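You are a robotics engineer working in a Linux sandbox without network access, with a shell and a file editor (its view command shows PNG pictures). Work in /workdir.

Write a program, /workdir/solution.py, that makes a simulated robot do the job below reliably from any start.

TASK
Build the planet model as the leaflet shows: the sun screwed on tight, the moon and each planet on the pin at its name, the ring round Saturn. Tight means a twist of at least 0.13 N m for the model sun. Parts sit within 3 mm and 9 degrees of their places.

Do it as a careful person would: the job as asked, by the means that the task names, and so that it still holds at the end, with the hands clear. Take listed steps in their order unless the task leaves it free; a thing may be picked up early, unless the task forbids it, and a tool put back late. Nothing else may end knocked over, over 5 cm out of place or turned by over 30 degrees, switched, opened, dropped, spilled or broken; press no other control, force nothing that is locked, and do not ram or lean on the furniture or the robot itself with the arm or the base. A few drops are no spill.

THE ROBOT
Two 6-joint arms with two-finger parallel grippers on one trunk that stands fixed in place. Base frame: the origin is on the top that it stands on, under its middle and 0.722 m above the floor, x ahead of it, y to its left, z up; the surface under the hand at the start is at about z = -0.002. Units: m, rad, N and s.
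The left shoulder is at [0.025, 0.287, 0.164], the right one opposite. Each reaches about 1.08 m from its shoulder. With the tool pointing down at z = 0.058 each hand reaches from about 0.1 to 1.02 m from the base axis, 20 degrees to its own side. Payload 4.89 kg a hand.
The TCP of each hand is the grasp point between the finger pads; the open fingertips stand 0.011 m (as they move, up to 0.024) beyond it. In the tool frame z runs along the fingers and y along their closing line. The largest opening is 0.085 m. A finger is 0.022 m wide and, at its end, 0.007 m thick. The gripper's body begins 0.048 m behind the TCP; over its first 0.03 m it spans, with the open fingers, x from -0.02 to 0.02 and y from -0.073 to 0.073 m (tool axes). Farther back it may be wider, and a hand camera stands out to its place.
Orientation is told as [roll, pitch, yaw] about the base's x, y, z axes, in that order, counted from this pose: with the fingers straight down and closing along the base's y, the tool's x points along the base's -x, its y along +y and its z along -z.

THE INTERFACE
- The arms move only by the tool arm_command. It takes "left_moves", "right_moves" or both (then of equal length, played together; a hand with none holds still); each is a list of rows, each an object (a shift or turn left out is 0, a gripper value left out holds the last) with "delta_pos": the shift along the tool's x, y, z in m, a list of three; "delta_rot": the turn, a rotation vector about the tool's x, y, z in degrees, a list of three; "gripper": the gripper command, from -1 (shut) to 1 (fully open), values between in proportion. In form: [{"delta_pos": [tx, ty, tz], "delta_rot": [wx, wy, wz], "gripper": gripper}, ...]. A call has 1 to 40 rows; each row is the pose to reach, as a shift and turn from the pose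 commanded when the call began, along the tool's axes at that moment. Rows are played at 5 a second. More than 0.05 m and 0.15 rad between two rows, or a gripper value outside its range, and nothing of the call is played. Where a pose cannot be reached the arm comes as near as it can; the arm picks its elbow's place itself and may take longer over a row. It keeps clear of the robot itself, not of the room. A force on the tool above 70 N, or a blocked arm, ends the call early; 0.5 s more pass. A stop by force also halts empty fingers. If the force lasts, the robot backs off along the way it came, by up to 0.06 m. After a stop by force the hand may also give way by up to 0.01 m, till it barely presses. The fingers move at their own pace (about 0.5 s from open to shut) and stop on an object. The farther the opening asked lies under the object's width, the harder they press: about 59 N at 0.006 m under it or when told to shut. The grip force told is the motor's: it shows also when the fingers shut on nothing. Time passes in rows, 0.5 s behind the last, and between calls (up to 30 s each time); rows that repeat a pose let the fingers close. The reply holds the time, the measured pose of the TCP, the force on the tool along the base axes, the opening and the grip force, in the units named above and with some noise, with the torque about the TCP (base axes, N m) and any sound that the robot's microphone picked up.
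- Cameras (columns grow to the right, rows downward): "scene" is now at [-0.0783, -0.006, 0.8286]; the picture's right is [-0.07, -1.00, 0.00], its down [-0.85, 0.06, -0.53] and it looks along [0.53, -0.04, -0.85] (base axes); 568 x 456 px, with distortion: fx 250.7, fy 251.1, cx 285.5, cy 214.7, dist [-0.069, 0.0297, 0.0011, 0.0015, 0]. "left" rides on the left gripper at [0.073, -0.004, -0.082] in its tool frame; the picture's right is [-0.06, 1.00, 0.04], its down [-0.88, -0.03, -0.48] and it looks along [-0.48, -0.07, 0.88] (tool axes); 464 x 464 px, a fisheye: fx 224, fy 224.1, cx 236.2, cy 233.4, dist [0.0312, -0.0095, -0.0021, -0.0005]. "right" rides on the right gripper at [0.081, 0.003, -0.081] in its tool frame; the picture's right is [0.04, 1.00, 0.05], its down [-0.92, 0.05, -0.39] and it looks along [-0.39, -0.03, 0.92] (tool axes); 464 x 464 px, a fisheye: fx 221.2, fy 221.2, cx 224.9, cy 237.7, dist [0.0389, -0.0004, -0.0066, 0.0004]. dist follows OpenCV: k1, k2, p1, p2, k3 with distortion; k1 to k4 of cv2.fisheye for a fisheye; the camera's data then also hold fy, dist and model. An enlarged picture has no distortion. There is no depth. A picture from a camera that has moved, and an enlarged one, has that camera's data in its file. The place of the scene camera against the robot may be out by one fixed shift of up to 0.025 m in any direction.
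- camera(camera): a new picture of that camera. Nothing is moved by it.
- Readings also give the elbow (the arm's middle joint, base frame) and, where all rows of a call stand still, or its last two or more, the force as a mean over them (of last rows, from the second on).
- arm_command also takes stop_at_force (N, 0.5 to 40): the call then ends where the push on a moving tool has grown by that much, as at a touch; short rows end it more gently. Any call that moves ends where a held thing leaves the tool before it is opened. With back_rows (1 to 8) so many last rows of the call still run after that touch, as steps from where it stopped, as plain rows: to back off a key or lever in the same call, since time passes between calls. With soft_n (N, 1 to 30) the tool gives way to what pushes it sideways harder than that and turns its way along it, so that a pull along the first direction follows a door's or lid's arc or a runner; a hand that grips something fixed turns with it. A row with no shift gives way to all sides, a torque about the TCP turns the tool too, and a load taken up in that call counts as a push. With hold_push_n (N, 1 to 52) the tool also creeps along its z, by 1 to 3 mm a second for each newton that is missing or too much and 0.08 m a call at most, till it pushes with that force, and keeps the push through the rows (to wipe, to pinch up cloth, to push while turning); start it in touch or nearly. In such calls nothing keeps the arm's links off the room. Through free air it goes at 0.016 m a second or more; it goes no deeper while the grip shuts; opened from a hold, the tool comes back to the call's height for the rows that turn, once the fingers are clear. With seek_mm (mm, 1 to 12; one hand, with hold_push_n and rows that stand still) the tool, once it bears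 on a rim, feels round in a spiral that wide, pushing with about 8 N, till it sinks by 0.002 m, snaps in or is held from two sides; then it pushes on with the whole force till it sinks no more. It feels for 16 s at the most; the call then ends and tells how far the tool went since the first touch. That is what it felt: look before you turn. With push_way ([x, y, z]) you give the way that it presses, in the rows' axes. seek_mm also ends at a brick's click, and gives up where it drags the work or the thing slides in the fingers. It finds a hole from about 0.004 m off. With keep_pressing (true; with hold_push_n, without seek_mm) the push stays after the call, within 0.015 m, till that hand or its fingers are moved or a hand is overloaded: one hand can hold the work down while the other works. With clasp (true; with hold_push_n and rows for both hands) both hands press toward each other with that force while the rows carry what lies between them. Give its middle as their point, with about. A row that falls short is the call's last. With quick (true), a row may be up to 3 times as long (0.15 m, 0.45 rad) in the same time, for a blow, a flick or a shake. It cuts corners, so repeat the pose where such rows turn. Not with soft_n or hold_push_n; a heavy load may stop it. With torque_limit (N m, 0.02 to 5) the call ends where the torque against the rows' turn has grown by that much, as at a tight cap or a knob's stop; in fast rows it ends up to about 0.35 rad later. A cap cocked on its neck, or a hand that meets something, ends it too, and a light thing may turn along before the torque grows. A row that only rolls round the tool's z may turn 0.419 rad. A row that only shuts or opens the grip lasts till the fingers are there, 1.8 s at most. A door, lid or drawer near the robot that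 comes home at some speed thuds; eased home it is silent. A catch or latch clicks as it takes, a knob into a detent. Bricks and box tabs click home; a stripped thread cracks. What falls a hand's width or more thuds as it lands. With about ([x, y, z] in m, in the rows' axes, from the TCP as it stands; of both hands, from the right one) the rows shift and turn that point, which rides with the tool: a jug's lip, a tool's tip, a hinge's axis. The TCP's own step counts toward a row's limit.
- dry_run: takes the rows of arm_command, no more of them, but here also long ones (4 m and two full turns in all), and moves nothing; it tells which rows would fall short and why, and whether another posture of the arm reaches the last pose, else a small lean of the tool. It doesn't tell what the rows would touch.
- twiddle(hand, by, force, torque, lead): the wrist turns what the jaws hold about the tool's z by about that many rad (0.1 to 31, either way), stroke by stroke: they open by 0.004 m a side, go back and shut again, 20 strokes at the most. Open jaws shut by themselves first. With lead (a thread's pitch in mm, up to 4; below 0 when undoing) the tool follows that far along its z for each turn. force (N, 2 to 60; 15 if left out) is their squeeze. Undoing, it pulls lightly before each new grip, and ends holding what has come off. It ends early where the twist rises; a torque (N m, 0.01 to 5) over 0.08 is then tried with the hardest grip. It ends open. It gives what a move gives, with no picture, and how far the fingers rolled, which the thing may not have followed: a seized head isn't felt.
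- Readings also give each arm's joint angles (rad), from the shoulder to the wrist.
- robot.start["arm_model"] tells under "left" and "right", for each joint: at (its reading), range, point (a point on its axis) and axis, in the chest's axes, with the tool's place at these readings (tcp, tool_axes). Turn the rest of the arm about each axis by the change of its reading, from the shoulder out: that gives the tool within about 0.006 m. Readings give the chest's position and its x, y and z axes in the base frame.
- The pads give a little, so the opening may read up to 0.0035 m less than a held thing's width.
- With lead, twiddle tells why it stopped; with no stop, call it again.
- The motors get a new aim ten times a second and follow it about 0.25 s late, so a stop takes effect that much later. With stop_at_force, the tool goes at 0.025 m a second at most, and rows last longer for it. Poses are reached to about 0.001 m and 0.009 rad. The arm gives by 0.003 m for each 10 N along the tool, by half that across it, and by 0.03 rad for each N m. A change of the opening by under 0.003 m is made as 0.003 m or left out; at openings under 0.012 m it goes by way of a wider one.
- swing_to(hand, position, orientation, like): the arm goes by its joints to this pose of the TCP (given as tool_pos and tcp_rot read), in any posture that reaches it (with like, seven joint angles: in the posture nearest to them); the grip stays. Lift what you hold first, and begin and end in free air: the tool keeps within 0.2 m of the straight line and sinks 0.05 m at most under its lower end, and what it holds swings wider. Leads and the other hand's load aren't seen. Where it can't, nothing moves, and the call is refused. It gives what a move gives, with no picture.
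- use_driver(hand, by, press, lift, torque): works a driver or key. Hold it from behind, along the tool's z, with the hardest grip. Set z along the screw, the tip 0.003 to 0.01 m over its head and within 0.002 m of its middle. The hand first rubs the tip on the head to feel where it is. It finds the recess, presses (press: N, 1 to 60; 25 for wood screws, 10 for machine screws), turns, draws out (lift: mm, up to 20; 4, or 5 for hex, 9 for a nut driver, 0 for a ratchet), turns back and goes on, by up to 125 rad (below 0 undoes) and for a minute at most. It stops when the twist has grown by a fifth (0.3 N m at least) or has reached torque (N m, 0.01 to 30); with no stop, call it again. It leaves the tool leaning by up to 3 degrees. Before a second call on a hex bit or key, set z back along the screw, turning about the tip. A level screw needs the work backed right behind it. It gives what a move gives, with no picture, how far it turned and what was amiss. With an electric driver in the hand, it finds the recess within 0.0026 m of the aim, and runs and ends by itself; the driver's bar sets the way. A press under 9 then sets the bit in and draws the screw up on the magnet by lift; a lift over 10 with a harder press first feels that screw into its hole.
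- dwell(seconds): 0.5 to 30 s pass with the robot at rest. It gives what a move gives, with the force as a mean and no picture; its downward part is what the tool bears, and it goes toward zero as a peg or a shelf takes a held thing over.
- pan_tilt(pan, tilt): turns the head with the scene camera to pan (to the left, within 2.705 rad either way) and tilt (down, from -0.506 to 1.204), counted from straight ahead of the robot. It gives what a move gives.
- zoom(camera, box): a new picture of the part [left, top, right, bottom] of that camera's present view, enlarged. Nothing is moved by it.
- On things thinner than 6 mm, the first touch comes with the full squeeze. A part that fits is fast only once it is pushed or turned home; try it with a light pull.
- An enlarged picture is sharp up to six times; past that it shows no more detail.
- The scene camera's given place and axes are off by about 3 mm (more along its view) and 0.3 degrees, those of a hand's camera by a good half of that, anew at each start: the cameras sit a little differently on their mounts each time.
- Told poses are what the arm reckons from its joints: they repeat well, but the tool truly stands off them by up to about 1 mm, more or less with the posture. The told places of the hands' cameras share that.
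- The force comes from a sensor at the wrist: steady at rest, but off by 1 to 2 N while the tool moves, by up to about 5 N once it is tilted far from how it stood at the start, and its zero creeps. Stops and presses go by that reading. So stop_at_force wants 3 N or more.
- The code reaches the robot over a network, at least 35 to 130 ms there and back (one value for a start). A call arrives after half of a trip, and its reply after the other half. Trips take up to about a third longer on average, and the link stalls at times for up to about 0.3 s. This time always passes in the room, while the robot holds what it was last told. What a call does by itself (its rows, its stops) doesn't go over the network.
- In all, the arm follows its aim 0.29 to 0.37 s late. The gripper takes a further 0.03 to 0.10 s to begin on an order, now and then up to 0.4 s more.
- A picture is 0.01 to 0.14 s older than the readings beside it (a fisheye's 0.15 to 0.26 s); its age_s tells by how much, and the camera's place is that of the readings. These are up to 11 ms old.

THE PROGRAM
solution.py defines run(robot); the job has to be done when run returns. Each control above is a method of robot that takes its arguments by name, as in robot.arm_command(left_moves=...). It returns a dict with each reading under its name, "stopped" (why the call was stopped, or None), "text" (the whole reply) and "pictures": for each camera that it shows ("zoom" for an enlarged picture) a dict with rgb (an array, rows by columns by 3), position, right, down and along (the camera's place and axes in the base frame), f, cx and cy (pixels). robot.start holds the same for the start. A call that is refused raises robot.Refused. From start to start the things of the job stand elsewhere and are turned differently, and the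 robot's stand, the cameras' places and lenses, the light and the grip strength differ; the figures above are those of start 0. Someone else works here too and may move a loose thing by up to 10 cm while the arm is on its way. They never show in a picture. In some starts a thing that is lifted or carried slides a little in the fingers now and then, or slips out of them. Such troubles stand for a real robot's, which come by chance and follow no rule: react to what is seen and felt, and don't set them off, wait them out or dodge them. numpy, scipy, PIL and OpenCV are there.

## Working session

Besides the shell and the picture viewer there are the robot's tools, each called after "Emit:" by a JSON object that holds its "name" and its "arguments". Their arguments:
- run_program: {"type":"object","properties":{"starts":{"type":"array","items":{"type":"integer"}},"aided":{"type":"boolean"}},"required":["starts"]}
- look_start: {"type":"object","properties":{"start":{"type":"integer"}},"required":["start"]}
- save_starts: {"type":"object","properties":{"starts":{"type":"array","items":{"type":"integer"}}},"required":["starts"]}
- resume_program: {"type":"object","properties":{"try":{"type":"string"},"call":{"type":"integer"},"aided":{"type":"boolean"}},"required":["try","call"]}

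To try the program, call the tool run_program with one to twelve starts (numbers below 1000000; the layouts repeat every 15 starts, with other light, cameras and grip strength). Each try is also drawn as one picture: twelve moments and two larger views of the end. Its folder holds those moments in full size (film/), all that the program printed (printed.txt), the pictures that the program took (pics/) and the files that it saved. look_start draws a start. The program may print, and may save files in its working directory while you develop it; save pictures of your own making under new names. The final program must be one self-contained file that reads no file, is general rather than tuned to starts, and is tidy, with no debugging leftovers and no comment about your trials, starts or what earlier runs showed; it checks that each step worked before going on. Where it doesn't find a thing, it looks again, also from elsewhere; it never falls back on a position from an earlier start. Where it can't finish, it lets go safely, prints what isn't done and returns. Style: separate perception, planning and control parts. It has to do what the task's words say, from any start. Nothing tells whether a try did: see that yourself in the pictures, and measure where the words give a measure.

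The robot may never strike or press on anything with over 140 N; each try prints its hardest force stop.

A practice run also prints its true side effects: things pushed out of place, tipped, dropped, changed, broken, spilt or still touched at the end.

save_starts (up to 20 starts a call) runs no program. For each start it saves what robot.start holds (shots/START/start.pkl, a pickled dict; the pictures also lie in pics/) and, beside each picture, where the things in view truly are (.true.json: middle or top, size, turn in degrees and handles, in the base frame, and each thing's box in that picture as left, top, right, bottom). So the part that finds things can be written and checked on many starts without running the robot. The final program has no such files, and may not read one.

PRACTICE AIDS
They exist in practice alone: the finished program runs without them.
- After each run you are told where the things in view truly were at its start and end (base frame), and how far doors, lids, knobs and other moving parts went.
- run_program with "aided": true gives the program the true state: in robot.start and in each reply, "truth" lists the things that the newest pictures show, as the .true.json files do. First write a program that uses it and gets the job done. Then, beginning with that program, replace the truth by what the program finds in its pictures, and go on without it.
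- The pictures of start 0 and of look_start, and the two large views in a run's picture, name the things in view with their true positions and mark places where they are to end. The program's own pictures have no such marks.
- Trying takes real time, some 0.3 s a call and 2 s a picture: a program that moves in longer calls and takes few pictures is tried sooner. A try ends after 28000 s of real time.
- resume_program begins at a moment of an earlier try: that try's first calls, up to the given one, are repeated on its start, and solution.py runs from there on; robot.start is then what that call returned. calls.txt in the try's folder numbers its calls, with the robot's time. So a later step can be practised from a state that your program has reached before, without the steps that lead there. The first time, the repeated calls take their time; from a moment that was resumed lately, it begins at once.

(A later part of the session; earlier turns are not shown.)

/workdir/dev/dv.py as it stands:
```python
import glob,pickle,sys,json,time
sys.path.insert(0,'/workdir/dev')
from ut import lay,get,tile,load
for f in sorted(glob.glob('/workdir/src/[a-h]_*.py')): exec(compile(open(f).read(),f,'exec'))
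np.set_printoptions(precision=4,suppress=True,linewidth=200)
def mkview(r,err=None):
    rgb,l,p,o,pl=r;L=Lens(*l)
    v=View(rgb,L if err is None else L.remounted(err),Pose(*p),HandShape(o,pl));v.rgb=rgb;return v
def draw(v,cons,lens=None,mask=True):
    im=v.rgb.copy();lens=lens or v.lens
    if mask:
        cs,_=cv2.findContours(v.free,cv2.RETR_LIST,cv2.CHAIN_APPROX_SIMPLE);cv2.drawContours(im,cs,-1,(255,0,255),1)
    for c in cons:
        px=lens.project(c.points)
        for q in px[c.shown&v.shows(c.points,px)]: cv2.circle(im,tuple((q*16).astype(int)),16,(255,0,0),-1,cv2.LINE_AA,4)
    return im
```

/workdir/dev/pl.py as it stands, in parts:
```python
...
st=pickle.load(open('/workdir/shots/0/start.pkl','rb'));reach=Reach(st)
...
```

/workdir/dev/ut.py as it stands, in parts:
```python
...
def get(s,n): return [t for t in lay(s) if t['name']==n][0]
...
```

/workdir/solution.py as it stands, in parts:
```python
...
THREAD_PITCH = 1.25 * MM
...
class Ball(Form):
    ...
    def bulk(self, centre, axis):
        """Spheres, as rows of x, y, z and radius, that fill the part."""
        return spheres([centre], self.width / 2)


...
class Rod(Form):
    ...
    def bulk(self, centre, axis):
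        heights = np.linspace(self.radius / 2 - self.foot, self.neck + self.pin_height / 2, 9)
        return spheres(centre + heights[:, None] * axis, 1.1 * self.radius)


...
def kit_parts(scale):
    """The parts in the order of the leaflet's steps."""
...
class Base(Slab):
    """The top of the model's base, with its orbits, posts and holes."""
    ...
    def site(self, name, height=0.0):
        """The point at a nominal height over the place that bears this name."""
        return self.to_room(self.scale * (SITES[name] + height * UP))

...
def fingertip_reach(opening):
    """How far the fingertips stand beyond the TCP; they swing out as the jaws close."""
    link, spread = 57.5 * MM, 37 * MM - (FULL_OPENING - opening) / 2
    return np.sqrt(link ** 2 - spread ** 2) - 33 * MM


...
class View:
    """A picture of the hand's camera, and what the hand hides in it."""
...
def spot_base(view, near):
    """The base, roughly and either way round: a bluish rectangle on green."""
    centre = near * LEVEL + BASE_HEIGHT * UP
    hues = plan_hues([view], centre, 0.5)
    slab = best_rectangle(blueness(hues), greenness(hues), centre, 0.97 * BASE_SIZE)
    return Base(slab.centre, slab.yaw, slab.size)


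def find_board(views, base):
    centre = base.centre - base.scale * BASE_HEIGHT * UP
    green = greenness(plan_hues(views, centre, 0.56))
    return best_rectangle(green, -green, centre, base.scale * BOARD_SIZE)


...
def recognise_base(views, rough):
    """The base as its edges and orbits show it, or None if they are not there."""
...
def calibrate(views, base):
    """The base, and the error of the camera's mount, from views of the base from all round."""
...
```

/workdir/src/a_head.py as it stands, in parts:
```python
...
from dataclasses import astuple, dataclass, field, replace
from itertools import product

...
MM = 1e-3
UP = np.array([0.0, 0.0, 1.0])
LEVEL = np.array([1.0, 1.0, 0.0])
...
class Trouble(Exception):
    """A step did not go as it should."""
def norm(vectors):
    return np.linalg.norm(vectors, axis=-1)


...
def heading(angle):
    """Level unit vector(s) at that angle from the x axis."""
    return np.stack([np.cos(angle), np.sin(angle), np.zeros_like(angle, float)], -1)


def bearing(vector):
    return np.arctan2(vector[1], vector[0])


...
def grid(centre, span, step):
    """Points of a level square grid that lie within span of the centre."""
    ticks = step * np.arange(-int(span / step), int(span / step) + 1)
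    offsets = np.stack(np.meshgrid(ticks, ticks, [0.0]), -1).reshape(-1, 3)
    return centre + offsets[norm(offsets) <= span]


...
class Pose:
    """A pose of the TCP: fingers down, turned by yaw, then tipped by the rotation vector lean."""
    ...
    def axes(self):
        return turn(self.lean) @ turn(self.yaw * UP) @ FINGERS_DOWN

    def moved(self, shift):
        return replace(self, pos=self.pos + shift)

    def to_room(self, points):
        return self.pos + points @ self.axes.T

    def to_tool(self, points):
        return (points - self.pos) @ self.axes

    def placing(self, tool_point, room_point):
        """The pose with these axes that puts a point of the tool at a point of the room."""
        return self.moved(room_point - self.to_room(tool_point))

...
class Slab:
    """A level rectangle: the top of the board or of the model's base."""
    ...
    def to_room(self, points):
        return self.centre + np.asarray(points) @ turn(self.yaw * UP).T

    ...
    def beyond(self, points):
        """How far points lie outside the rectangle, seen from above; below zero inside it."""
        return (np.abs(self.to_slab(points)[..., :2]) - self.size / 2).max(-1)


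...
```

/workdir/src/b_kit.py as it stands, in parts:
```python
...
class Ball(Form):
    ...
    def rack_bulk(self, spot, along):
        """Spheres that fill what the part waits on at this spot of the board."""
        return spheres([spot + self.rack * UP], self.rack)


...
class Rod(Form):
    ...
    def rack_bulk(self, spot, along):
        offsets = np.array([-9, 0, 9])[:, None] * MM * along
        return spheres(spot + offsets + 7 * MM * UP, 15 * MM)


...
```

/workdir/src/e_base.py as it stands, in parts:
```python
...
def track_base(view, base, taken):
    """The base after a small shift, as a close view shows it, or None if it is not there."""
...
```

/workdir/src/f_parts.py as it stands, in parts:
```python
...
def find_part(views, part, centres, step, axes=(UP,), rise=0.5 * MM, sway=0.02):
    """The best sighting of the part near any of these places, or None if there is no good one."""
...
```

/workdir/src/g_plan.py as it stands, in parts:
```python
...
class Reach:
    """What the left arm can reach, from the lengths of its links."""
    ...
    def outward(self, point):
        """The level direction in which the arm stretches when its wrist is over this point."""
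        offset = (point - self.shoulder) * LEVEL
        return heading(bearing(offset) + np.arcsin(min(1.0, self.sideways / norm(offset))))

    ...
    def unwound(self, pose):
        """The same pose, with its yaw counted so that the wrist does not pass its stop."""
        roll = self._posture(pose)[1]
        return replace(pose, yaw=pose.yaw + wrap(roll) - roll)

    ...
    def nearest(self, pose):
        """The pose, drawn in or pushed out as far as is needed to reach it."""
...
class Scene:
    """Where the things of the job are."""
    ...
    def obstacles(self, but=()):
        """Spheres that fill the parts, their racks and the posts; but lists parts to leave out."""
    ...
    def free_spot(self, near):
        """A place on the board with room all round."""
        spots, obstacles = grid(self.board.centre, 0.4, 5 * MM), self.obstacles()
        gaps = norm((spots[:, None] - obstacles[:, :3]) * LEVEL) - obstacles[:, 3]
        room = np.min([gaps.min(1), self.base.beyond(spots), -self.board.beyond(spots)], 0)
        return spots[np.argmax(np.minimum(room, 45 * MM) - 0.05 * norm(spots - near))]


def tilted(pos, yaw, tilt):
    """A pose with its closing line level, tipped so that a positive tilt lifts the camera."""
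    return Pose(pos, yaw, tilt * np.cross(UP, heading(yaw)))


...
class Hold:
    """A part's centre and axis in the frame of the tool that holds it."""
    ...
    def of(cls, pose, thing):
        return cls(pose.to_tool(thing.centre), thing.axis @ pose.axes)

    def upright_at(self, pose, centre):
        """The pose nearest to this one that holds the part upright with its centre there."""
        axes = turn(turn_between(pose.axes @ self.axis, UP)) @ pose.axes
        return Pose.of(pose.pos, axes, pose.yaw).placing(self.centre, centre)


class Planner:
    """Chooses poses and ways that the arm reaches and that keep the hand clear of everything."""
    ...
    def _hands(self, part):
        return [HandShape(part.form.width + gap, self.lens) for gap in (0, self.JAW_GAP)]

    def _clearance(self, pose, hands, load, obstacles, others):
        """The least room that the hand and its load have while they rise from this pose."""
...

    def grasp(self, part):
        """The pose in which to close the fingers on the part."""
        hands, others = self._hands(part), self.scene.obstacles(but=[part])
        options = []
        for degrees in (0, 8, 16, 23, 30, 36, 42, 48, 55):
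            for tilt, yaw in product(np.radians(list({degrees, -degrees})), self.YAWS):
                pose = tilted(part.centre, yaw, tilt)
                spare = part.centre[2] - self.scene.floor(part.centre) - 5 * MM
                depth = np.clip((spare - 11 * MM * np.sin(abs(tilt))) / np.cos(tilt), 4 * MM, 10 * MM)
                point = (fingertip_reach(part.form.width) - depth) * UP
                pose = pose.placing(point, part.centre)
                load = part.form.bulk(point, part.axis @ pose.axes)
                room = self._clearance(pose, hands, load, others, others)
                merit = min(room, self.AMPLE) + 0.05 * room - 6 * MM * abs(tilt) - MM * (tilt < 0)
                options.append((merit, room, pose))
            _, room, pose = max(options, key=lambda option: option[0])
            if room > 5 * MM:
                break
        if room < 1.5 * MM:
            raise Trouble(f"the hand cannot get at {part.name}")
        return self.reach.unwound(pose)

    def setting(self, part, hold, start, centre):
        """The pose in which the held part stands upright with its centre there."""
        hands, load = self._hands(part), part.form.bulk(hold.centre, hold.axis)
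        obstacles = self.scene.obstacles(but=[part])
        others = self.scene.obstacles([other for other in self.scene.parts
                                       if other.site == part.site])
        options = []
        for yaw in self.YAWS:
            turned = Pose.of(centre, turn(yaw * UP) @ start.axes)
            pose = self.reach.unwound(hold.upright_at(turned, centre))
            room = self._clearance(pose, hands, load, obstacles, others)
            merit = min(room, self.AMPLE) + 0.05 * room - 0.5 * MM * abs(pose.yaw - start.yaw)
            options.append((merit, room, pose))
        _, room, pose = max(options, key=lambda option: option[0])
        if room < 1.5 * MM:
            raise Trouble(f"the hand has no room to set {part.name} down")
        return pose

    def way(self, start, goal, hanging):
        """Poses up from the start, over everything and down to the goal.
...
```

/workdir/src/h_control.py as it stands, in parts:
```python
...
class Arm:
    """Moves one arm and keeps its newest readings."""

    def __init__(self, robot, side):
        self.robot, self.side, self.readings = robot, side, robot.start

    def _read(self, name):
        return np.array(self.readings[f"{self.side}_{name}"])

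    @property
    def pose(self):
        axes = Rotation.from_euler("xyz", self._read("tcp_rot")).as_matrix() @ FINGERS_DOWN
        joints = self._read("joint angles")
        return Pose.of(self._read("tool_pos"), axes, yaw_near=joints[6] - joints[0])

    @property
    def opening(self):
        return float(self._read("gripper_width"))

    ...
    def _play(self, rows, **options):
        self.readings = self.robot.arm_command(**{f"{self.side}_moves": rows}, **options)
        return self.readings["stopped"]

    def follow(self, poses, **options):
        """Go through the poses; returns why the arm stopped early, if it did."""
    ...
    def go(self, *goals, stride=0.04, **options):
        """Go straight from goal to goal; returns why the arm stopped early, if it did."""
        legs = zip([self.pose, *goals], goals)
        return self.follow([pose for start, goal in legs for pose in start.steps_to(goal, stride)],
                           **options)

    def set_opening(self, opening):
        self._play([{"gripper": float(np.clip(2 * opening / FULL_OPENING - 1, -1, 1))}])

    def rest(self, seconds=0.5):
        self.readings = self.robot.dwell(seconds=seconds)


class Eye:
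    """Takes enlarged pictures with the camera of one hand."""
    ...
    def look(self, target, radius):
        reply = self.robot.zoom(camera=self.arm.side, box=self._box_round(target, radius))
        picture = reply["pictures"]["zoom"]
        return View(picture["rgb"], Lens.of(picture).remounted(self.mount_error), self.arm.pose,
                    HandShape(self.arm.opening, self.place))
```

```bash
cd /workdir && python - <<'EOF'
s=open('src/a_head.py').read()
s=s.replace("from itertools import product","from functools import cached_property\nfrom itertools import product")
s=s.replace("    @property\n    def axes(self):","    @cached_property\n    def axes(self):")
open('src/a_head.py','w').write(s)
s=open('src/g_plan.py').read()
a=s.index("    def grasp(self");b=s.index("    def setting(")
s=s[:a]+'''    def _merit(self, room):
        return min(room, self.AMPLE) + 0.03 * min(room, 3 * self.AMPLE)

    def grasp(self, part):
        """The pose in which to close the fingers on the part: as upright and deep as may be."""
        def drawback(manner):
            tilt, roll, depth = manner
            return 6 * MM * np.hypot(tilt, roll) + MM * (tilt < 0) + 0.4 * (10 * MM - depth)

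        hands, others = self._hands(part), self.scene.obstacles(but=[part])
        rolls = np.arange(-21, 22, 7) if type(part.form) is Ball else [0]
        manners = product(np.radians(np.arange(-45, 55, 3)), np.radians(rolls), (10 * MM, 6 * MM))
        best = (-np.inf, None)
        for tilt, roll, depth in sorted(manners, key=drawback):
            if self._merit(np.inf) - drawback((tilt, roll, depth)) < best[0]:
                break
            point = (fingertip_reach(part.form.width) - depth) * UP
            for yaw in self.YAWS:
                pose = tilted(part.centre, yaw, tilt, roll).placing(point, part.centre)
                load = part.form.bulk(point, part.axis @ pose.axes)
                room = self._clearance(pose, hands, load, others, others)
                merit = self._merit(room) - drawback((tilt, roll, depth))
                if room > self.SCANT and merit > best[0]:
                    best = (merit, pose)
        if best[1] is None:
            raise Trouble(f"the hand cannot get at {part.name}")
        return self.reach.unwound(best[1])

'''+s[b:]
s=s.replace('''def tilted(pos, yaw, tilt):
    """A pose with its closing line level, tipped so that a positive tilt lifts the camera."""
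    return Pose(pos, yaw, tilt * np.cross(UP, heading(yaw)))''','''def tilted(pos, yaw, tilt, roll=0.0):
    """A pose tipped about the closing line so as to lift the camera, and rolled across that."""
    return Pose(pos, yaw, tilt * np.cross(UP, heading(yaw)) + roll * heading(yaw))''')
s=s.replace("merit = min(room, self.AMPLE) + 0.05 * room - 0.5 * MM * abs(pose.yaw - start.yaw)","merit = self._merit(room) - 0.2 * MM * abs(pose.yaw - start.yaw)")
s=s.replace("if room < 1.5 * MM:","if room < self.SCANT:").replace("    YAWS =","    SCANT = 1 * MM          # less clearance than this will not do\n    YAWS =")
open('src/g_plan.py','w').write(s)

s=open('src/h_control.py').read()
s=s.replace('''    def set_opening(''','''    def settle(self, goal):
        """Close the last small gap to a goal."""
        for _ in range(3):
            if norm(self.pose.pos - goal.pos) > 0.45 * MM:
                self.go(goal, stride=5 * MM)

    def press_down(self, force, seconds, **options):
        """Push straight down with that force; options may have the tool feel round for a hole."""
        return self._play([{}] * int(5 * seconds), hold_push_n=force,
                          push_way=(-UP @ self.pose.axes).tolist(), **options)

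    def screw(self, angle, torque, pitch):
        """Turn what is held, stroke by stroke; the jaws end open. Returns why it stopped early."""
        self.readings = self.robot.twiddle(hand=self.side, by=angle, force=20, torque=torque,
                                           lead=pitch / MM)
        return self.readings["stopped"]

    def set_opening(''')
open('src/h_control.py','w').write(s)
EOF
cat > src/i_job.py <<'EOF'
# ======================================================================================
# The job
# ======================================================================================

WORK_CENTRE = np.array([0.45, -0.05, 0.0])
PARKED = np.array([0.2, -0.18, 0.48])
HOVER = 50 * MM
TOUCH = 7.0     # N


class Builder:
    def __init__(self, robot):
        self.arm, self.idle_arm = Arm(robot, "left"), Arm(robot, "right")
        self.eye = Eye(robot, self.arm)
        self.reach = Reach(robot.start)
        self.scene = self.planner = None

    # ---- looking

    def viewpoint(self, target, height, side, tilt=0.0):
        """A pose over the target with the camera on one side of it, counted from outward."""
        towards = bearing(self.reach.outward(target)) + side
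        pos = target + height * (UP + np.tan(tilt) * heading(towards))
        return self.reach.unwound(self.reach.nearest(tilted(pos, towards + np.pi, -tilt)))

    def look_from(self, pose, target, radius):
        self.travel(pose)
        self.arm.rest()
        return self.eye.look(target, radius)

    def find_model(self):
        for arm in (self.idle_arm, self.arm):
            arm.go(arm.pose.moved(max(0.0, 0.36 - arm.pose.pos[2]) * UP))
        self.idle_arm.go(Pose(PARKED, 0.0))
        for shift, side in (((0, 0, 0), 1.6), ((0.1, 0.25, 0), 2.6), ((0.2, -0.15, 0), -1.6)):
            near = WORK_CENTRE + shift
            wide = self.look_from(self.viewpoint(near, 0.33, side), near, 0.4)
            rough = spot_base(wide, near)
            views = [self.look_from(self.viewpoint(rough.centre, 0.25, 1.6), rough.centre, 0.19)]
            base = recognise_base(views, rough)
            if base:
                break
        else:
            raise Trouble("the base of the model is nowhere to be seen")
        overviews = [wide, self.eye.look(base.centre, 0.45)]
        for height, side, tilt in ((0.12, 0.4, 0.45), (0.12, 2.6, 0.45), (0.08, 3.6, 0),
                                   (0.08, 5.7, 0), (0.08, 1.5, 0)):
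            pose = self.viewpoint(base.centre, height, side, tilt)
            views.append(self.look_from(pose, base.centre, 1.1 * height))
        base, self.eye.mount_error = calibrate(views, base)
        self.scene = Scene(base, find_board(overviews, base), kit_parts(base.scale))
        self.planner = Planner(self.reach, self.scene, self.eye.place)

    def survey(self):
        scene, views = self.scene, []
        for end in (-1, 1):
            middle = scene.board.to_room([0.34 * end * scene.board.size[0], 0, 0])
            views += [self.look_from(self.viewpoint(middle, 0.17, side), middle, 0.15)
                      for side in (0.4, 1.9, 4.5)[::end]]
        spots = grid(scene.board.centre, 0.45, 2 * MM)
        spots = spots[(scene.board.beyond(spots) < 0) & (scene.base.beyond(spots) > 0)]
        for part in sorted(scene.parts, key=lambda part: -part.form.radius - part.form.foot):
            rise = (part.form.rack + part.form.foot) * UP
            seen = find_part(views, part, spots + rise, 2 * MM)
            if seen:
                part.centre = seen.centre
                scene.racks[part] = part.form.rack_bulk(seen.centre - rise, heading(scene.board.yaw))
                spots = spots[norm((spots - seen.centre) * LEVEL) > part.form.radius + 5 * MM]

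    def look_again(self, part, span):
        """Look at the part from where the hand is; returns how far it is from where it was."""
        self.arm.rest()
        view = self.eye.look(part.centre, max(part.form.radius, 0.6 * part.form.foot) + span + 5 * MM)
        seen = find_part([view], part, grid(part.centre, span, MM), MM, rise=0.05 * MM)
        if not seen:
            raise Trouble(f"{part.name} is not where it was")
        shift, part.centre = seen.centre - part.centre, seen.centre
        return shift

    # ---- moving

    def travel(self, goal, hanging=25 * MM):
        if self.planner:
            stopped = self.arm.follow(self.planner.way(self.arm.pose, goal, hanging))
        else:
            stopped = self.arm.go(goal)
        if stopped or norm(self.arm.pose.pos - goal.pos) > 8 * MM:
            raise Trouble(f"the arm did not get to its goal ({stopped})")

    def above(self, pose, rise=HOVER):
        return self.reach.nearest(pose.moved(rise * UP))

    def pick(self, part):
        arm = self.arm
        grasp = self.planner.grasp(part)
        self.travel(self.above(grasp))
        arm.set_opening(part.form.width + Planner.JAW_GAP)
        grasp = grasp.moved(self.look_again(part, 8 * MM))
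        if arm.go(self.above(grasp, 18 * MM), grasp, stride=5 * MM, stop_at_force=TOUCH):
            raise Trouble(f"the hand met something on its way to {part.name}")
        arm.settle(grasp.moved(self.look_again(part, 4 * MM)))
        hold = Hold.of(arm.pose, part)
        arm.set_opening(0)
        self.check_grip(part)
        arm.go(self.above(arm.pose, 18 * MM), stride=4 * MM)
        return hold

    def check_grip(self, part):
        if abs(self.arm.opening - part.form.width) > 3 * MM:
            raise Trouble(f"{part.name} is not between the fingers")

    def check_hold(self, part, hold):
        self.check_grip(part)
        held = replace(part, centre=self.arm.pose.to_room(hold.centre))
        self.look_again(held, 6 * MM)
        return replace(hold, centre=self.arm.pose.to_tool(held.centre))

    def carry(self, part, hold, centre):
        pose = self.planner.setting(part, hold, self.arm.pose, centre)
        self.travel(self.above(pose), max(part.form.foot, 12 * MM) + 20 * MM)
        return pose, self.check_hold(part, hold)

    def let_go(self, part):
        self.arm.set_opening(part.form.width + Planner.JAW_GAP)
        self.arm.go(self.above(self.arm.pose), stride=0.015)

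    def bring_nearer(self, part, hold):
        centre = self.scene.free_spot(self.scene.base.centre) + part.form.foot * UP
        pose, hold = self.carry(part, hold, centre)
        pose = hold.upright_at(pose, centre)
        self.arm.go(pose.moved(4 * MM * UP), stride=0.015)
        self.arm.go(pose.moved(-3 * MM * UP), stride=0.6 * MM, stop_at_force=4)
        part.centre = centre
        self.let_go(part)

    def look_at_seat(self, part):
        scene, carrier = self.scene, self.scene.carrier(part)
        if carrier:
            self.look_again(carrier, 5 * MM)
        else:
            view = self.eye.look(scene.base.site(part.site), 0.065)
            base = track_base(view, scene.base, [other.site for other in scene.parts if other.mounted])
            if not base:
                raise Trouble("the base is not where it was")
            scene.base = base
        return scene.seat(part)

    def place(self, part, hold):
        arm = self.arm
        pose, hold = self.carry(part, hold, self.scene.seat(part))
        seat = self.look_at_seat(part)
        home = hold.upright_at(pose, seat)
        entry = home.moved((18 if type(part.form) is not Ball else 12) * MM * UP)
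        arm.go(entry, stride=0.012)
        arm.settle(entry)
        arm.go(home.moved(-2 * MM * UP), stride=1.2 * MM, stop_at_force=TOUCH)
        if part.name == "sun":
            arm.press_down(8, 1.5)
            for _ in range(3):
                if arm.screw(31, 0.2, THREAD_PITCH):
                    break
        else:
            if arm.pose.pos[2] - home.pos[2] > 2.5 * MM:
                arm.press_down(14, 1, seek_mm=3)
            arm.press_down(14, 1.5)
        self.let_go(part)
        part.centre = seat
        if norm(self.look_again(part, 4 * MM)) > 2.5 * MM:
            raise Trouble(f"{part.name} does not sit in its place")
        part.mounted = True

    def mount(self, part):
        hold = self.pick(part)
        if part.name == "sun" and norm(self.arm.pose.lean) > 0.03:
            self.bring_nearer(part, hold)
            hold = self.pick(part)
        self.place(part, hold)

    def build(self):
        self.find_model()
        self.survey()
        for part in self.scene.parts:
            try:
                self.mount(part)
            except Trouble as trouble:
                print(trouble)
                self.let_go(part)
        self.travel(self.viewpoint(self.scene.base.centre, 0.25, 1.6))
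        self.eye.look(self.scene.base.centre, 0.2)


def run(robot):
    try:
        Builder(robot).build()
    except Trouble as trouble:
        print("Not done:", trouble)
EOF
cat > dev/trace.py <<'EOF'


_run = run
def run(robot):
    import pickle, time, traceback
    log = open('log.txt', 'w'); real = robot; raw = []; st = dict(n=0, depth=0, truth={}, t=0); events = []
    def P(*a): print('  ' * st['depth'] + ' '.join(map(str, a)), file=log, flush=True)
    def mm(v): return (np.asarray(v) * 1000).round(1).tolist()
    def fmt(x):
        if isinstance(x, Part): return x.name
        if isinstance(x, Pose): return f'Pose({mm(x.pos)},{x.yaw:.2f},{np.degrees(norm(x.lean)):.0f})'
        if isinstance(x, Base): return f'Base({mm(x.centre)},{np.degrees(x.yaw):.2f},{x.scale:.4f})'
        if isinstance(x, Slab): return f'Slab({mm(x.centre)},{np.degrees(x.yaw):.2f})'
        if isinstance(x, Hold): return f'Hold({mm(x.centre)},{x.axis.round(3).tolist()})'
        if isinstance(x, Sighting): return f'Seen({mm(x.centre)},{x.axis.round(3).tolist()},{x.merit:.2f})'
        if isinstance(x, np.ndarray): return str(mm(x)) if x.size < 7 else '..'
        if isinstance(x, View): return f'v{x.n}'
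        if isinstance(x, (tuple, list)): return '(' + ','.join(map(fmt, x[:8])) + ')'
        if isinstance(x, (float, np.floating)): return f'{x:.4g}'
        return str(x) if isinstance(x, (int, str, bool, np.bool_, type(None))) else ''
    def note(tr):
        for t in tr:
            old = st['truth'].setdefault(t['name'], [])
            new = (t['centre'], t.get('tilt'))
            if not any(norm(np.subtract(o[0], new[0])) < 0.0009 and o[1] == new[1] for o in old):
                if old and ('model' in t['name'] or 'rod' in t['name'] or 'ring' in t['name'] or 'leaflet' in t['name']): P('   TRUTH', t['name'], t['centre'], 'tilt', t.get('tilt'), 'yaw', t.get('yaw'), t.get('foot_top_z'))
                old.append(new); del old[:-(3 if 'rod' in t['name'] else 1)]
    class Spy:
        def __getattr__(s, n):
            a = getattr(real, n)
            if n in ('start', 'Refused'): return a
            def f(**k):
                r = a(**k); st['n'] += 1
                if 'left_tool_pos' in r:
                    st['t'] = r['time']; h = 'right' if 'right_moves' in k else 'left'
                    ex = [l for l in r['text'].split('\n') if not l.startswith(('left_', 'right_', 'time', 'chest', 'head'))]
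                    P(f"#{st['n']} {r['time']} {n[:5]}", {a: (len(b) if 'moves' in a else b) for a, b in k.items() if a not in ('push_way', 'seconds', 'hand')}, mm(r[h + '_tool_pos']), 'F', r[h + '_contact_force'], 'w', mm(r[h + '_gripper_width']), *ex)
                note(r.get('truth', []))
                if 'truth' in r: st['last'] = r['truth']
                return r
            return f
    note(real.start.get('truth', []))
    init = View.__init__
    def rec(self, *a):
        init(self, *a); self.n = len(raw); raw.append((cv2.imencode('.png', a[0])[1], astuple(a[1]), astuple(a[2]), st['b'].arm.opening, st['b'].eye.place, st.get('last')))
    View.__init__ = rec
    def traced(f, name):
        def g(*a, **k):
            if a and isinstance(a[0], Builder): st['b'] = a[0]
            leaf = not (a and isinstance(a[0], Builder)); t = time.process_time()
            if not leaf: P('>', name, *map(fmt, a[1:]))
            st['depth'] += 1
            try: r = f(*a, **k)
            except Trouble as e: P('TROUBLE', e); raise
            finally: st['depth'] -= 1
            if leaf: P('=', name, *map(fmt, a), '->', fmt(r), f'({time.process_time() - t:.1f}s)')
            elif r is not None: P('<', name, fmt(r))
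            return r
        return g
    for n, f in list(vars(Builder).items()):
        if callable(f) and n not in ('__init__', 'viewpoint', 'above', 'travel', 'look_from', 'check_grip', 'build'): setattr(Builder, n, traced(f, n))
    for n in ('grasp', 'setting'): setattr(Planner, n, traced(getattr(Planner, n), n))
    for n in ('spot_base', 'recognise_base', 'calibrate', 'find_board', 'track_base', 'find_part'): globals()[n] = traced(globals()[n], n)
    try: _run(Spy())
    finally:
        b = st.get('b'); sc = b and b.scene
        pickle.dump(dict(raw=raw, base=sc and astuple(sc.base), board=sc and astuple(sc.board), err=b and b.eye.mount_error), open('data.pkl', 'wb'))
EOF
sed -i 's/rgb,l,p,o,pl=r;/rgb,l,p,o,pl=r[:5];rgb=rgb if rgb.ndim==3 else cv2.imdecode(rgb,1);/' dev/dv.py
echo 'cd /workdir; cat src/[a-z]_*.py dev/trace.py > solution.py' > mk.sh; sh mk.sh; python dev/pl.py 2 5 7 10
```

```text
2 sun -33:2/21 Mer 0:6/17 Ven 18:6/17 Ear 0:10/10 moo 6:7/18 Mar -33:6/17 rJu 12:23/21 rSa 0:22/39 rUr 0:22/14 rNe 21:22/11 Jup 0:19/17 Sat 18:12/15 Ura 6:11/9 Nep 0:11/8 rin 0:5/7 38.7
5 sun 33:6/22 Mer 0:9/17 Ven 0:8/18 Ear 18:6/16 moo 6:6/17 Mar 30:4/14 rJu 12:21/19 rSa 0:22/36 rUr 0:19/13 rNe 21:20/10 Jup 0:17/16 Sat 18:11/14 Ura 6:10/8 Nep 0:10/8 rin 0:5/6 47.5
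7 sun -36:6/21 Mer 0:9/20 Ven 15:6/16 Ear 0:9/8 moo 3:7/17 Mar 27:7/17 rJu 18:22/20 rSa 0:23/38 rUr 0:20/13 rNe 6:18/12 Jup 0:18/17 Sat 15:11/14 Ura 0:11/8 Nep 3:10/8 rin 0:5/6 48.9
10 sun 0:15/20 Mer 3:9/20 Ven 0:9/20 Ear 0:10/21 moo 0:8/19 Mar 0:8/18 rJu 0:21/19 rSa 0:25/38 rUr 0:22/14 rNe 0:22/14 Jup 0:19/17 Sat 0:15/15 Ura 0:9/8 Nep 0:11/8 rin 0:5/7 25.3
```

Emit:
{"name": "run_program", "arguments": {"starts": [4], "aided": true}}

```text
start 4: the program ran to its end; ended at 600 s after 345 calls; force stops 0; side effects: none; picture: runs/013_start4/film.png
truly, at the start (base frame, m): model mercury middle [0.153, 0.155, 0.019], turned 113.0 degrees; model venus middle [0.588, -0.228, 0.022], turned -21.0 degrees; model earth middle [0.278, 0.129, 0.023], turned -158.0 degrees; model moon middle [0.589, -0.146, 0.018], turned 32.0 degrees; model mars middle [0.673, -0.219, 0.021], turned 168.0 degrees; long rod middle [0.508, -0.26, 0.048], turned -61.0 degrees; model jupiter middle [0.234, 0.167, 0.032], turned 139.0 degrees; long rod middle [0.544, -0.292, 0.048], turned -132.0 degrees; model saturn middle [0.629, -0.181, 0.028], turned 139.0 degrees; planet ring middle [0.218, 0.097, 0.014], turned 126.0 degrees; short rod middle [0.138, 0.065, 0.035], turned -149.0 degrees; model uranus middle [0.187, 0.209, 0.025], turned 160.0 degrees; short rod middle [0.174, 0.034, 0.035], turned 15.0 degrees; model neptune middle [0.548, -0.193, 0.025], turned 178.0 degrees; model sun middle [0.629, -0.318, 0.029], turned -95.0 degrees; leaflet middle [0.269, -0.292, 0.128], turned 135.0 degrees
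truly, at the end (base frame, m): model mercury middle [0.462, -0.079, 0.032], turned 113.0 degrees; model venus middle [0.389, -0.133, 0.035], turned -21.0 degrees; model earth middle [0.413, -0.061, 0.036], turned 129.0 degrees; model moon middle [0.409, -0.038, 0.03], turned -33.0 degrees; model mars middle [0.358, -0.21, 0.014], turned 140.0 degrees; long rod middle [0.372, -0.013, 0.064], turned -60.0 degrees; model jupiter middle [0.508, -0.259, 0.041], turned 144.0 degrees; long rod middle [0.297, -0.057, 0.045], turned -153.0 degrees; model saturn middle [0.592, -0.248, 0.022], turned 114.0 degrees; planet ring middle [0.629, -0.18, 0.006], turned 131.0 degrees; short rod middle [0.259, -0.004, 0.032], turned -130.0 degrees; model uranus middle [0.168, 0.137, 0.018], turned -98.0 degrees; short rod middle [0.327, 0.032, 0.051], turned 4.0 degrees; model neptune middle [0.064, -0.133, 0.009], turned 71.0 degrees; model sun middle [0.469, -0.141, 0.066], turned 46.0 degrees; planet model base middle [0.413, -0.037, 0.027], turned 118.0 degrees
the base is not where it was
Venus is not where it was
the base is not where it was
the base is not where it was
the base is not where it was
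the base is not where it was
the base is not where it was
the base is not where it was
the base is not where it was
the rod of Jupiter is not where it was
the rod of Saturn is not where it was
the rod of Uranus is not where it was
the rod of Neptune is not where it was
Saturn is not where it was
```

```bash
cd /workdir && grep -v dwell runs/013_start4/log.txt | cut -c1-260 | sed -n '5,150p' | grep -v "arm_c {'left_moves': [0-9]*} .* w 8[45]"
```

```text
  #4 4.7 arm_c {'right_moves': 9} [199.5, -180.4, 479.8] F [0.3, -0.3, 0.0] w 85.1 right joints allow a turn about the tool's z of: [2.443, -3.491]
  = spot_base v0 [450.0, -50.0, 0.0] -> Base([380.1, -67.8, 20.0],138.00,0.9700) (0.2s)
  = recognise_base (v1) Base([380.1, -67.8, 20.0],138.00,0.9700) -> Base([378.7, -69.2, 19.7],138.51,0.9660) (0.2s)
  = calibrate (v1,v3,v4,v5,v6,v7) Base([378.7, -69.2, 19.7],138.51,0.9660) -> (Base([379.1, -69.2, 23.8],138.64,0.9591),[0.3, -0.0, -2.4, -3.4, 0.5, -2.3]) (2.2s)
  = find_board (v0,v2) Base([379.1, -69.2, 23.8],138.64,0.9591) -> Slab([397.8, -48.4, 4.7],138.00) (0.2s)
> survey
  = find_part (v8,v9,v10,v11,v12,v13) the rod of Jupiter .. 0.002 -> Seen([508.8, -260.1, 69.7],[0.007, -0.001, 1.0],0.91) (1.0s)
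  = find_part (v8,v9,v10,v11,v12,v13) the rod of Saturn .. 0.002 -> Seen([544.8, -291.8, 69.7],[0.006, 0.0, 1.0],0.79) (1.0s)
  = find_part (v8,v9,v10,v11,v12,v13) sun .. 0.002 -> Seen([629.3, -317.5, 27.8],[0.0, 0.0, 1.0],0.65) (0.6s)
  = find_part (v8,v9,v10,v11,v12,v13) Jupiter .. 0.002 -> Seen([234.6, 167.2, 32.0],[0.0, 0.0, 1.0],0.95) (0.8s)
  = find_part (v8,v9,v10,v11,v12,v13) the rod of Uranus .. 0.002 -> Seen([175.1, 34.1, 43.6],[-0.003, -0.007, 1.0],0.84) (0.9s)
  = find_part (v8,v9,v10,v11,v12,v13) the rod of Neptune .. 0.002 -> Seen([139.1, 65.9, 43.7],[-0.005, -0.009, 1.0],0.84) (0.9s)
  = find_part (v8,v9,v10,v11,v12,v13) Saturn .. 0.002 -> Seen([629.5, -181.0, 27.6],[-0.002, 0.002, 1.0],0.84) (1.3s)
  = find_part (v8,v9,v10,v11,v12,v13) the ring .. 0.002 -> Seen([218.0, 97.9, 14.5],[0.011, 0.009, 1.0],0.98) (0.6s)
  = find_part (v8,v9,v10,v11,v12,v13) Uranus .. 0.002 -> Seen([187.5, 208.5, 25.0],[0.0, 0.0, 1.0],0.97) (1.5s)
  = find_part (v8,v9,v10,v11,v12,v13) Neptune .. 0.002 -> Seen([548.6, -193.1, 24.5],[0.0, 0.0, 1.0],0.94) (0.3s)
  = find_part (v8,v9,v10,v11,v12,v13) Earth .. 0.002 -> Seen([278.3, 129.0, 22.8],[0.0, 0.0, 1.0],0.73) (0.3s)
  = find_part (v8,v9,v10,v11,v12,v13) Venus .. 0.002 -> Seen([588.4, -227.9, 22.3],[0.0, 0.0, 1.0],0.95) (0.5s)
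  = find_part (v8,v9,v10,v11,v12,v13) Mars .. 0.002 -> Seen([672.8, -219.0, 20.5],[0.0, 0.0, 1.0],0.89) (0.4s)
  = find_part (v8,v9,v10,v11,v12,v13) Mercury .. 0.002 -> Seen([153.5, 155.2, 19.2],[0.0, 0.0, 1.0],0.87) (0.4s)
  = find_part (v8,v9,v10,v11,v12,v13) moon .. 0.002 -> Seen([589.9, -146.3, 17.5],[0.0, 0.0, 1.0],0.97) (1.6s)
> mount sun
  > pick sun
    = grasp  sun -> Pose([628.7, -316.5, 38.5],2.09,6) (0.3s)
    #46 96.8 arm_c {'left_moves': 1} [626.3, -315.6, 86.7] F [0.1, 0.1, -0.6] w 63.1 left joints allow a turn about the tool's z of: [5.76, -0.175]
    > look_again sun 0.008
      = find_part (v14) sun .. 0.001 -> Seen([628.8, -317.7, 27.8],[0.0, 0.0, 1.0],0.92) (0.0s)
    < look_again [-0.5, -0.2, -0.0]
    #49 100.9 arm_c {'left_moves': 11, 'stop_at_force': 7.0} [628.6, -316.3, 39.0] F [0.4, 0.5, 0.3] w 63.1 left joints allow a turn about the tool's z of: [5.76, -0.175]
    > look_again sun 0.004
      = find_part (v15) sun .. 0.001 -> Seen([628.9, -317.5, 27.8],[0.0, 0.0, 1.0],0.92) (0.1s)
    < look_again [0.1, 0.2, -0.0]
    #52 103.0 arm_c {'left_moves': 1} [628.5, -316.4, 38.0] F [0.2, -0.1, -0.2] w 63.1 left joints allow a turn about the tool's z of: [5.76, -0.175]
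    #53 103.9 arm_c {'left_moves': 1} [628.5, -316.4, 38.1] F [0.1, 0.0, 0.2] w 63.1 left joints allow a turn about the tool's z of: [5.76, -0.175]
    #54 105.6 arm_c {'left_moves': 1} [628.4, -316.5, 38.4] F [0.0, 0.4, 0.5] w 51.3 left joints allow a turn about the tool's z of: [5.76, -0.175]
       TRUTH model sun [0.629, -0.318, 0.029] tilt 1 yaw -95.0 [0.004, 0.054]
    #55 107.3 arm_c {'left_moves': 5} [628.7, -316.6, 56.7] F [-0.3, -0.1, -1.6] w 51.3 left joints allow a turn about the tool's z of: [5.76, -0.175]
       TRUTH model sun [0.629, -0.318, 0.047] tilt 1 yaw -95.0 [0.022, 0.072]
  < pick Hold([0.1, 0.2, 10.4],[0.103, -0.0, -0.995])
  > bring_nearer sun Hold([0.1, 0.2, 10.4],[0.103, -0.0, -0.995])
    > carry sun Hold([0.1, 0.2, 10.4],[0.103, -0.0, -0.995]) [457.8, 36.6, 27.7]
      = setting  sun Hold([0.1, 0.2, 10.4],[0.103, -0.0, -0.995]) Pose([628.7, -316.6, 56.7],2.10,6) [457.8, 36.6, 27.7] -> Pose([458.0, 37.8, 38.0],1.57,6) (0.1s)
      #56 112.2 arm_c {'left_moves': 19} [458.8, 38.4, 85.9] F [-0.2, 0.1, -0.9] w 51.3 left joints allow a turn about the tool's z of: [5.061, -0.873]
         TRUTH model sun [0.459, 0.037, 0.076] tilt 1 yaw -125.0 [0.051, 0.102]
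      > check_hold sun Hold([0.1, 0.2, 10.4],[0.103, -0.0, -0.995])
        > look_again sun 0.006
             TRUTH model sun [0.459, 0.037, 0.077] tilt 1 yaw -125.0 [0.051, 0.102]
          = find_part (v16) sun .. 0.001 -> Seen([458.7, 37.1, 75.6],[0.0, 0.0, 1.0],0.85) (0.1s)
        < look_again [0.1, -0.2, -0.0]
      < check_hold Hold([0.3, 0.0, 10.6],[0.103, -0.0, -0.995])
    < carry (Pose([458.0, 37.8, 38.0],1.57,6),Hold([0.3, 0.0, 10.6],[0.103, -0.0, -0.995]))
    #59 114.6 arm_c {'left_moves': 3} [457.2, 37.2, 42.1] F [0.4, 0.3, -0.9] w 51.3 left joints allow a turn about the tool's z of: [5.061, -0.873]
       TRUTH model sun [0.457, 0.036, 0.033] tilt 1 yaw -125.0 [0.008, 0.058]
    #60 117.6 arm_c {'left_moves': 12, 'stop_at_force': 4} [458.7, 38.2, 38.3] F [0.1, 0.3, 0.3] w 51.3 left joints allow a turn about the tool's z of: [5.061, -0.873] stopped in row 12 (left hand): the force on the tool changed by as much as was asked; the co
       TRUTH model sun [0.458, 0.037, 0.029] tilt 1 yaw -125.0 [0.004, 0.054]
    > let_go sun
      #61 118.7 arm_c {'left_moves': 1} [458.7, 38.2, 38.3] F [-0.1, 0.4, 0.2] w 63.6 left joints allow a turn about the tool's z of: [5.061, -0.873]
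         TRUTH model sun [0.458, 0.037, 0.029] tilt 0 yaw -125.0 [0.004, 0.053]
      #62 120.2 arm_c {'left_moves': 4} [458.1, 38.0, 88.6] F [-0.2, 0.0, -0.3] w 63.6 left joints allow a turn about the tool's z of: [5.061, -0.873]
  > pick sun
    = grasp  sun -> Pose([457.8, 36.6, 38.4],0.13,0) (0.1s)
    #63 124.2 arm_c {'left_moves': 16} [458.3, 36.5, 88.3] F [-0.5, 0.3, 0.4] w 63.1 left joints allow a turn about the tool's z of: [3.665, -2.269]
    #64 125.1 arm_c {'left_moves': 1} [458.2, 36.6, 88.4] F [-0.2, 0.2, 0.0] w 63.1 left joints allow a turn about the tool's z of: [3.665, -2.269]
    > look_again sun 0.008
      = find_part (v17) sun .. 0.001 -> Seen([458.7, 36.9, 27.7],[0.0, 0.0, 1.0],0.92) (0.1s)
    < look_again [0.9, 0.2, -0.0]
    #67 129.2 arm_c {'left_moves': 11, 'stop_at_force': 7.0} [458.1, 36.8, 38.7] F [0.4, -0.1, 0.2] w 63.1 left joints allow a turn about the tool's z of: [3.665, -2.269]
    > look_again sun 0.004
      = find_part (v18) sun .. 0.001 -> Seen([458.3, 37.0, 27.7],[0.0, 0.0, 1.0],0.92) (0.0s)
    < look_again [-0.4, 0.1, -0.0]
    #70 132.1 arm_c {'left_moves': 1} [458.1, 36.8, 39.0] F [-0.7, 0.2, 3.0] w 50.4 left joints allow a turn about the tool's z of: [3.665, -2.269]
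    #71 133.8 arm_c {'left_moves': 5} [458.4, 36.7, 56.2] F [0.1, 0.3, -0.5] w 50.4 left joints allow a turn about the tool's z of: [3.665, -2.269]
       TRUTH model sun [0.458, 0.036, 0.046] tilt 0 yaw -125.0 [0.021, 0.071]
  < pick Hold([-0.1, 0.2, 11.1],[0.002, -0.002, -1.0])
  > place sun Hold([-0.1, 0.2, 11.1],[0.002, -0.002, -1.0])
    > carry sun Hold([-0.1, 0.2, 11.1],[0.002, -0.002, -1.0]) [467.6, -147.1, 64.1]
      = setting  sun Hold([-0.1, 0.2, 11.1],[0.002, -0.002, -1.0]) Pose([458.4, 36.7, 56.2],0.13,0) [467.6, -147.1, 64.1] -> Pose([467.5, -147.3, 75.3],0.13,0) (0.3s)
      #72 137.2 arm_c {'left_moves': 12} [467.3, -147.3, 125.4] F [-0.1, 0.1, -0.4] w 50.4 left joints allow a turn about the tool's z of: [3.84, -2.094]
         TRUTH model sun [0.467, -0.148, 0.115] tilt 0 yaw -125.0 [0.091, 0.14]
      > check_hold sun Hold([-0.1, 0.2, 11.1],[0.002, -0.002, -1.0])
        > look_again sun 0.006
             TRUTH model sun [0.466, -0.148, 0.115] tilt 0 yaw -125.0 [0.09, 0.14]
          = find_part (v19) sun .. 0.001 -> Seen([466.8, -147.4, 114.3],[0.0, 0.0, 1.0],0.87) (0.1s)
        < look_again [-0.6, -0.3, -0.0]
      < check_hold Hold([0.4, -0.1, 10.7],[0.002, -0.002, -1.0])
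    < carry (Pose([467.5, -147.3, 75.3],0.13,0),Hold([0.4, -0.1, 10.7],[0.002, -0.002, -1.0]))
    > look_at_seat sun
      = track_base v20 Base([379.1, -69.2, 23.8],138.64,0.9591) () -> Base([379.2, -70.3, 23.9],138.95,0.9591) (0.2s)
    < look_at_seat [468.2, -147.7, 64.1]
    #76 140.1 arm_c {'left_moves': 4} [468.2, -147.7, 87.2] F [-0.2, 0.3, -0.4] w 50.4 left joints allow a turn about the tool's z of: [3.84, -2.094]
       TRUTH model sun [0.468, -0.148, 0.077] tilt 0 yaw -125.0 [0.052, 0.102]
    #77 141.0 arm_c {'left_moves': 1} [469.2, -147.3, 87.1] F [0.3, 0.6, -0.7] w 50.4 left joints allow a turn about the tool's z of: [3.84, -2.094]
       TRUTH model sun [0.469, -0.148, 0.077] tilt 0 yaw -125.0 [0.052, 0.102]
    #78 141.9 arm_c {'left_moves': 1} [468.1, -147.4, 86.6] F [0.2, 0.0, -0.4] w 50.4 left joints allow a turn about the tool's z of: [3.84, -2.094]
       TRUTH model sun [0.468, -0.148, 0.077] tilt 0 yaw -125.0 [0.052, 0.101]
    #79 142.8 arm_c {'left_moves': 1} [469.3, -147.5, 86.5] F [0.2, 0.2, -0.7] w 50.4 left joints allow a turn about the tool's z of: [3.84, -2.094]
       TRUTH model sun [0.469, -0.148, 0.076] tilt 0 yaw -125.0 [0.052, 0.101]
    #80 145.7 arm_c {'left_moves': 12, 'stop_at_force': 7.0} [469.2, -147.1, 78.7] F [0.8, 0.2, 0.4] w 50.4 left joints allow a turn about the tool's z of: [3.84, -2.094] stopped in row 12 (left hand): the force on the tool changed by as much as was asked; the
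       TRUTH model sun [0.468, -0.147, 0.069] tilt 0 yaw -125.0 [0.044, 0.093]
       TRUTH planet model base [0.38, -0.07, 0.027] tilt 0 yaw 139.0 [0.004, 0.05]
    #81 147.8 arm_c {'left_moves': 7, 'hold_push_n': 8} [469.2, -147.2, 78.7] F [-0.9, 1.8, 7.1] w 50.4 left joints allow a turn about the tool's z of: [3.84, -2.094]
       TRUTH model sun [0.468, -0.148, 0.069] tilt 0 yaw -125.0 [0.044, 0.093]
    #82 212.0 twidd {'by': 31, 'force': 20, 'torque': 0.2, 'lead': 1.25} [468.6, -148.2, 77.1] F [0.0, 0.1, -0.1] w 73.7 fingers rolled: 15.184 strokes: 7 stopped: the twist at the wrist rose to the torque asked for
       TRUTH model sun [0.469, -0.148, 0.066] tilt 0 yaw 46.0 [0.041, 0.09]
       TRUTH planet model base [0.413, -0.044, 0.027] tilt 0 yaw 118.0 [0.004, 0.05]
    > let_go sun
      #83 213.1 arm_c {'left_moves': 1} [468.6, -148.2, 77.1] F [0.4, 0.2, 0.3] w 63.6 left joints allow a turn about the tool's z of: [1.571, -4.363]
      #84 214.6 arm_c {'left_moves': 4} [468.3, -147.7, 127.5] F [0.9, 0.5, -0.4] w 63.6 left joints allow a turn about the tool's z of: [1.571, -4.363]
    > look_again sun 0.004
      = find_part (v21) sun .. 0.001 -> Seen([468.9, -148.2, 64.1],[0.0, 0.0, 1.0],0.92) (0.1s)
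    < look_again [0.7, -0.5, 0.0]
> mount Mercury
  > pick Mercury
    = grasp  Mercury -> Pose([153.5, 155.2, 33.6],-1.70,0) (3.5s)
    #87 223.4 arm_c {'left_moves': 17} [153.5, 154.7, 82.7] F [0.2, 0.3, 0.1] w 63.6 left joints allow a turn about the tool's z of: [2.094, -4.014]
    #88 224.5 arm_c {'left_moves': 1} [153.5, 154.7, 82.7] F [0.1, 0.3, 0.1] w 28.4 left joints allow a turn about the tool's z of: [2.094, -4.014]
    > look_again Mercury 0.008
      = find_part (v22) Mercury .. 0.001 -> Seen([153.5, 155.8, 19.2],[0.0, 0.0, 1.0],0.92) (0.1s)
    < look_again [-0.0, 0.6, 0.0]
    #91 228.6 arm_c {'left_moves': 11, 'stop_at_force': 7.0} [153.4, 155.6, 34.1] F [0.2, 0.4, 0.3] w 28.4 left joints allow a turn about the tool's z of: [2.094, -4.014]
    > look_again Mercury 0.004
      = find_part (v23) Mercury .. 0.001 -> Seen([153.6, 156.3, 19.2],[0.0, 0.0, 1.0],0.92) (0.1s)
    < look_again [0.1, 0.6, 0.0]
    #94 230.7 arm_c {'left_moves': 1} [153.5, 156.6, 33.3] F [-0.4, 0.5, 0.4] w 28.4 left joints allow a turn about the tool's z of: [2.094, -4.014]
    #95 231.8 arm_c {'left_moves': 1} [153.4, 156.6, 33.3] F [0.1, -0.5, 0.1] w 17.2 left joints allow a turn about the tool's z of: [2.094, -4.014]
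       TRUTH model mercury [0.153, 0.155, 0.019] tilt 1 yaw 113.0 [0.011, 0.028]
    #96 233.5 arm_c {'left_moves': 5} [153.6, 156.4, 51.6] F [-0.1, 1.2, -0.6] w 17.2 left joints allow a turn about the tool's z of: [2.094, -4.014]
       TRUTH model mercury [0.153, 0.155, 0.038] tilt 1 yaw 113.0 [0.029, 0.046]
  < pick Hold([-0.3, 0.1, 14.1],[0.0, -0.002, -1.0])
  > place Mercury Hold([-0.3, 0.1, 14.1],[0.0, -0.002, -1.0])
    > carry Mercury Hold([-0.3, 0.1, 14.1],[0.0, -0.002, -1.0]) [461.8, -84.9, 48.5]
```

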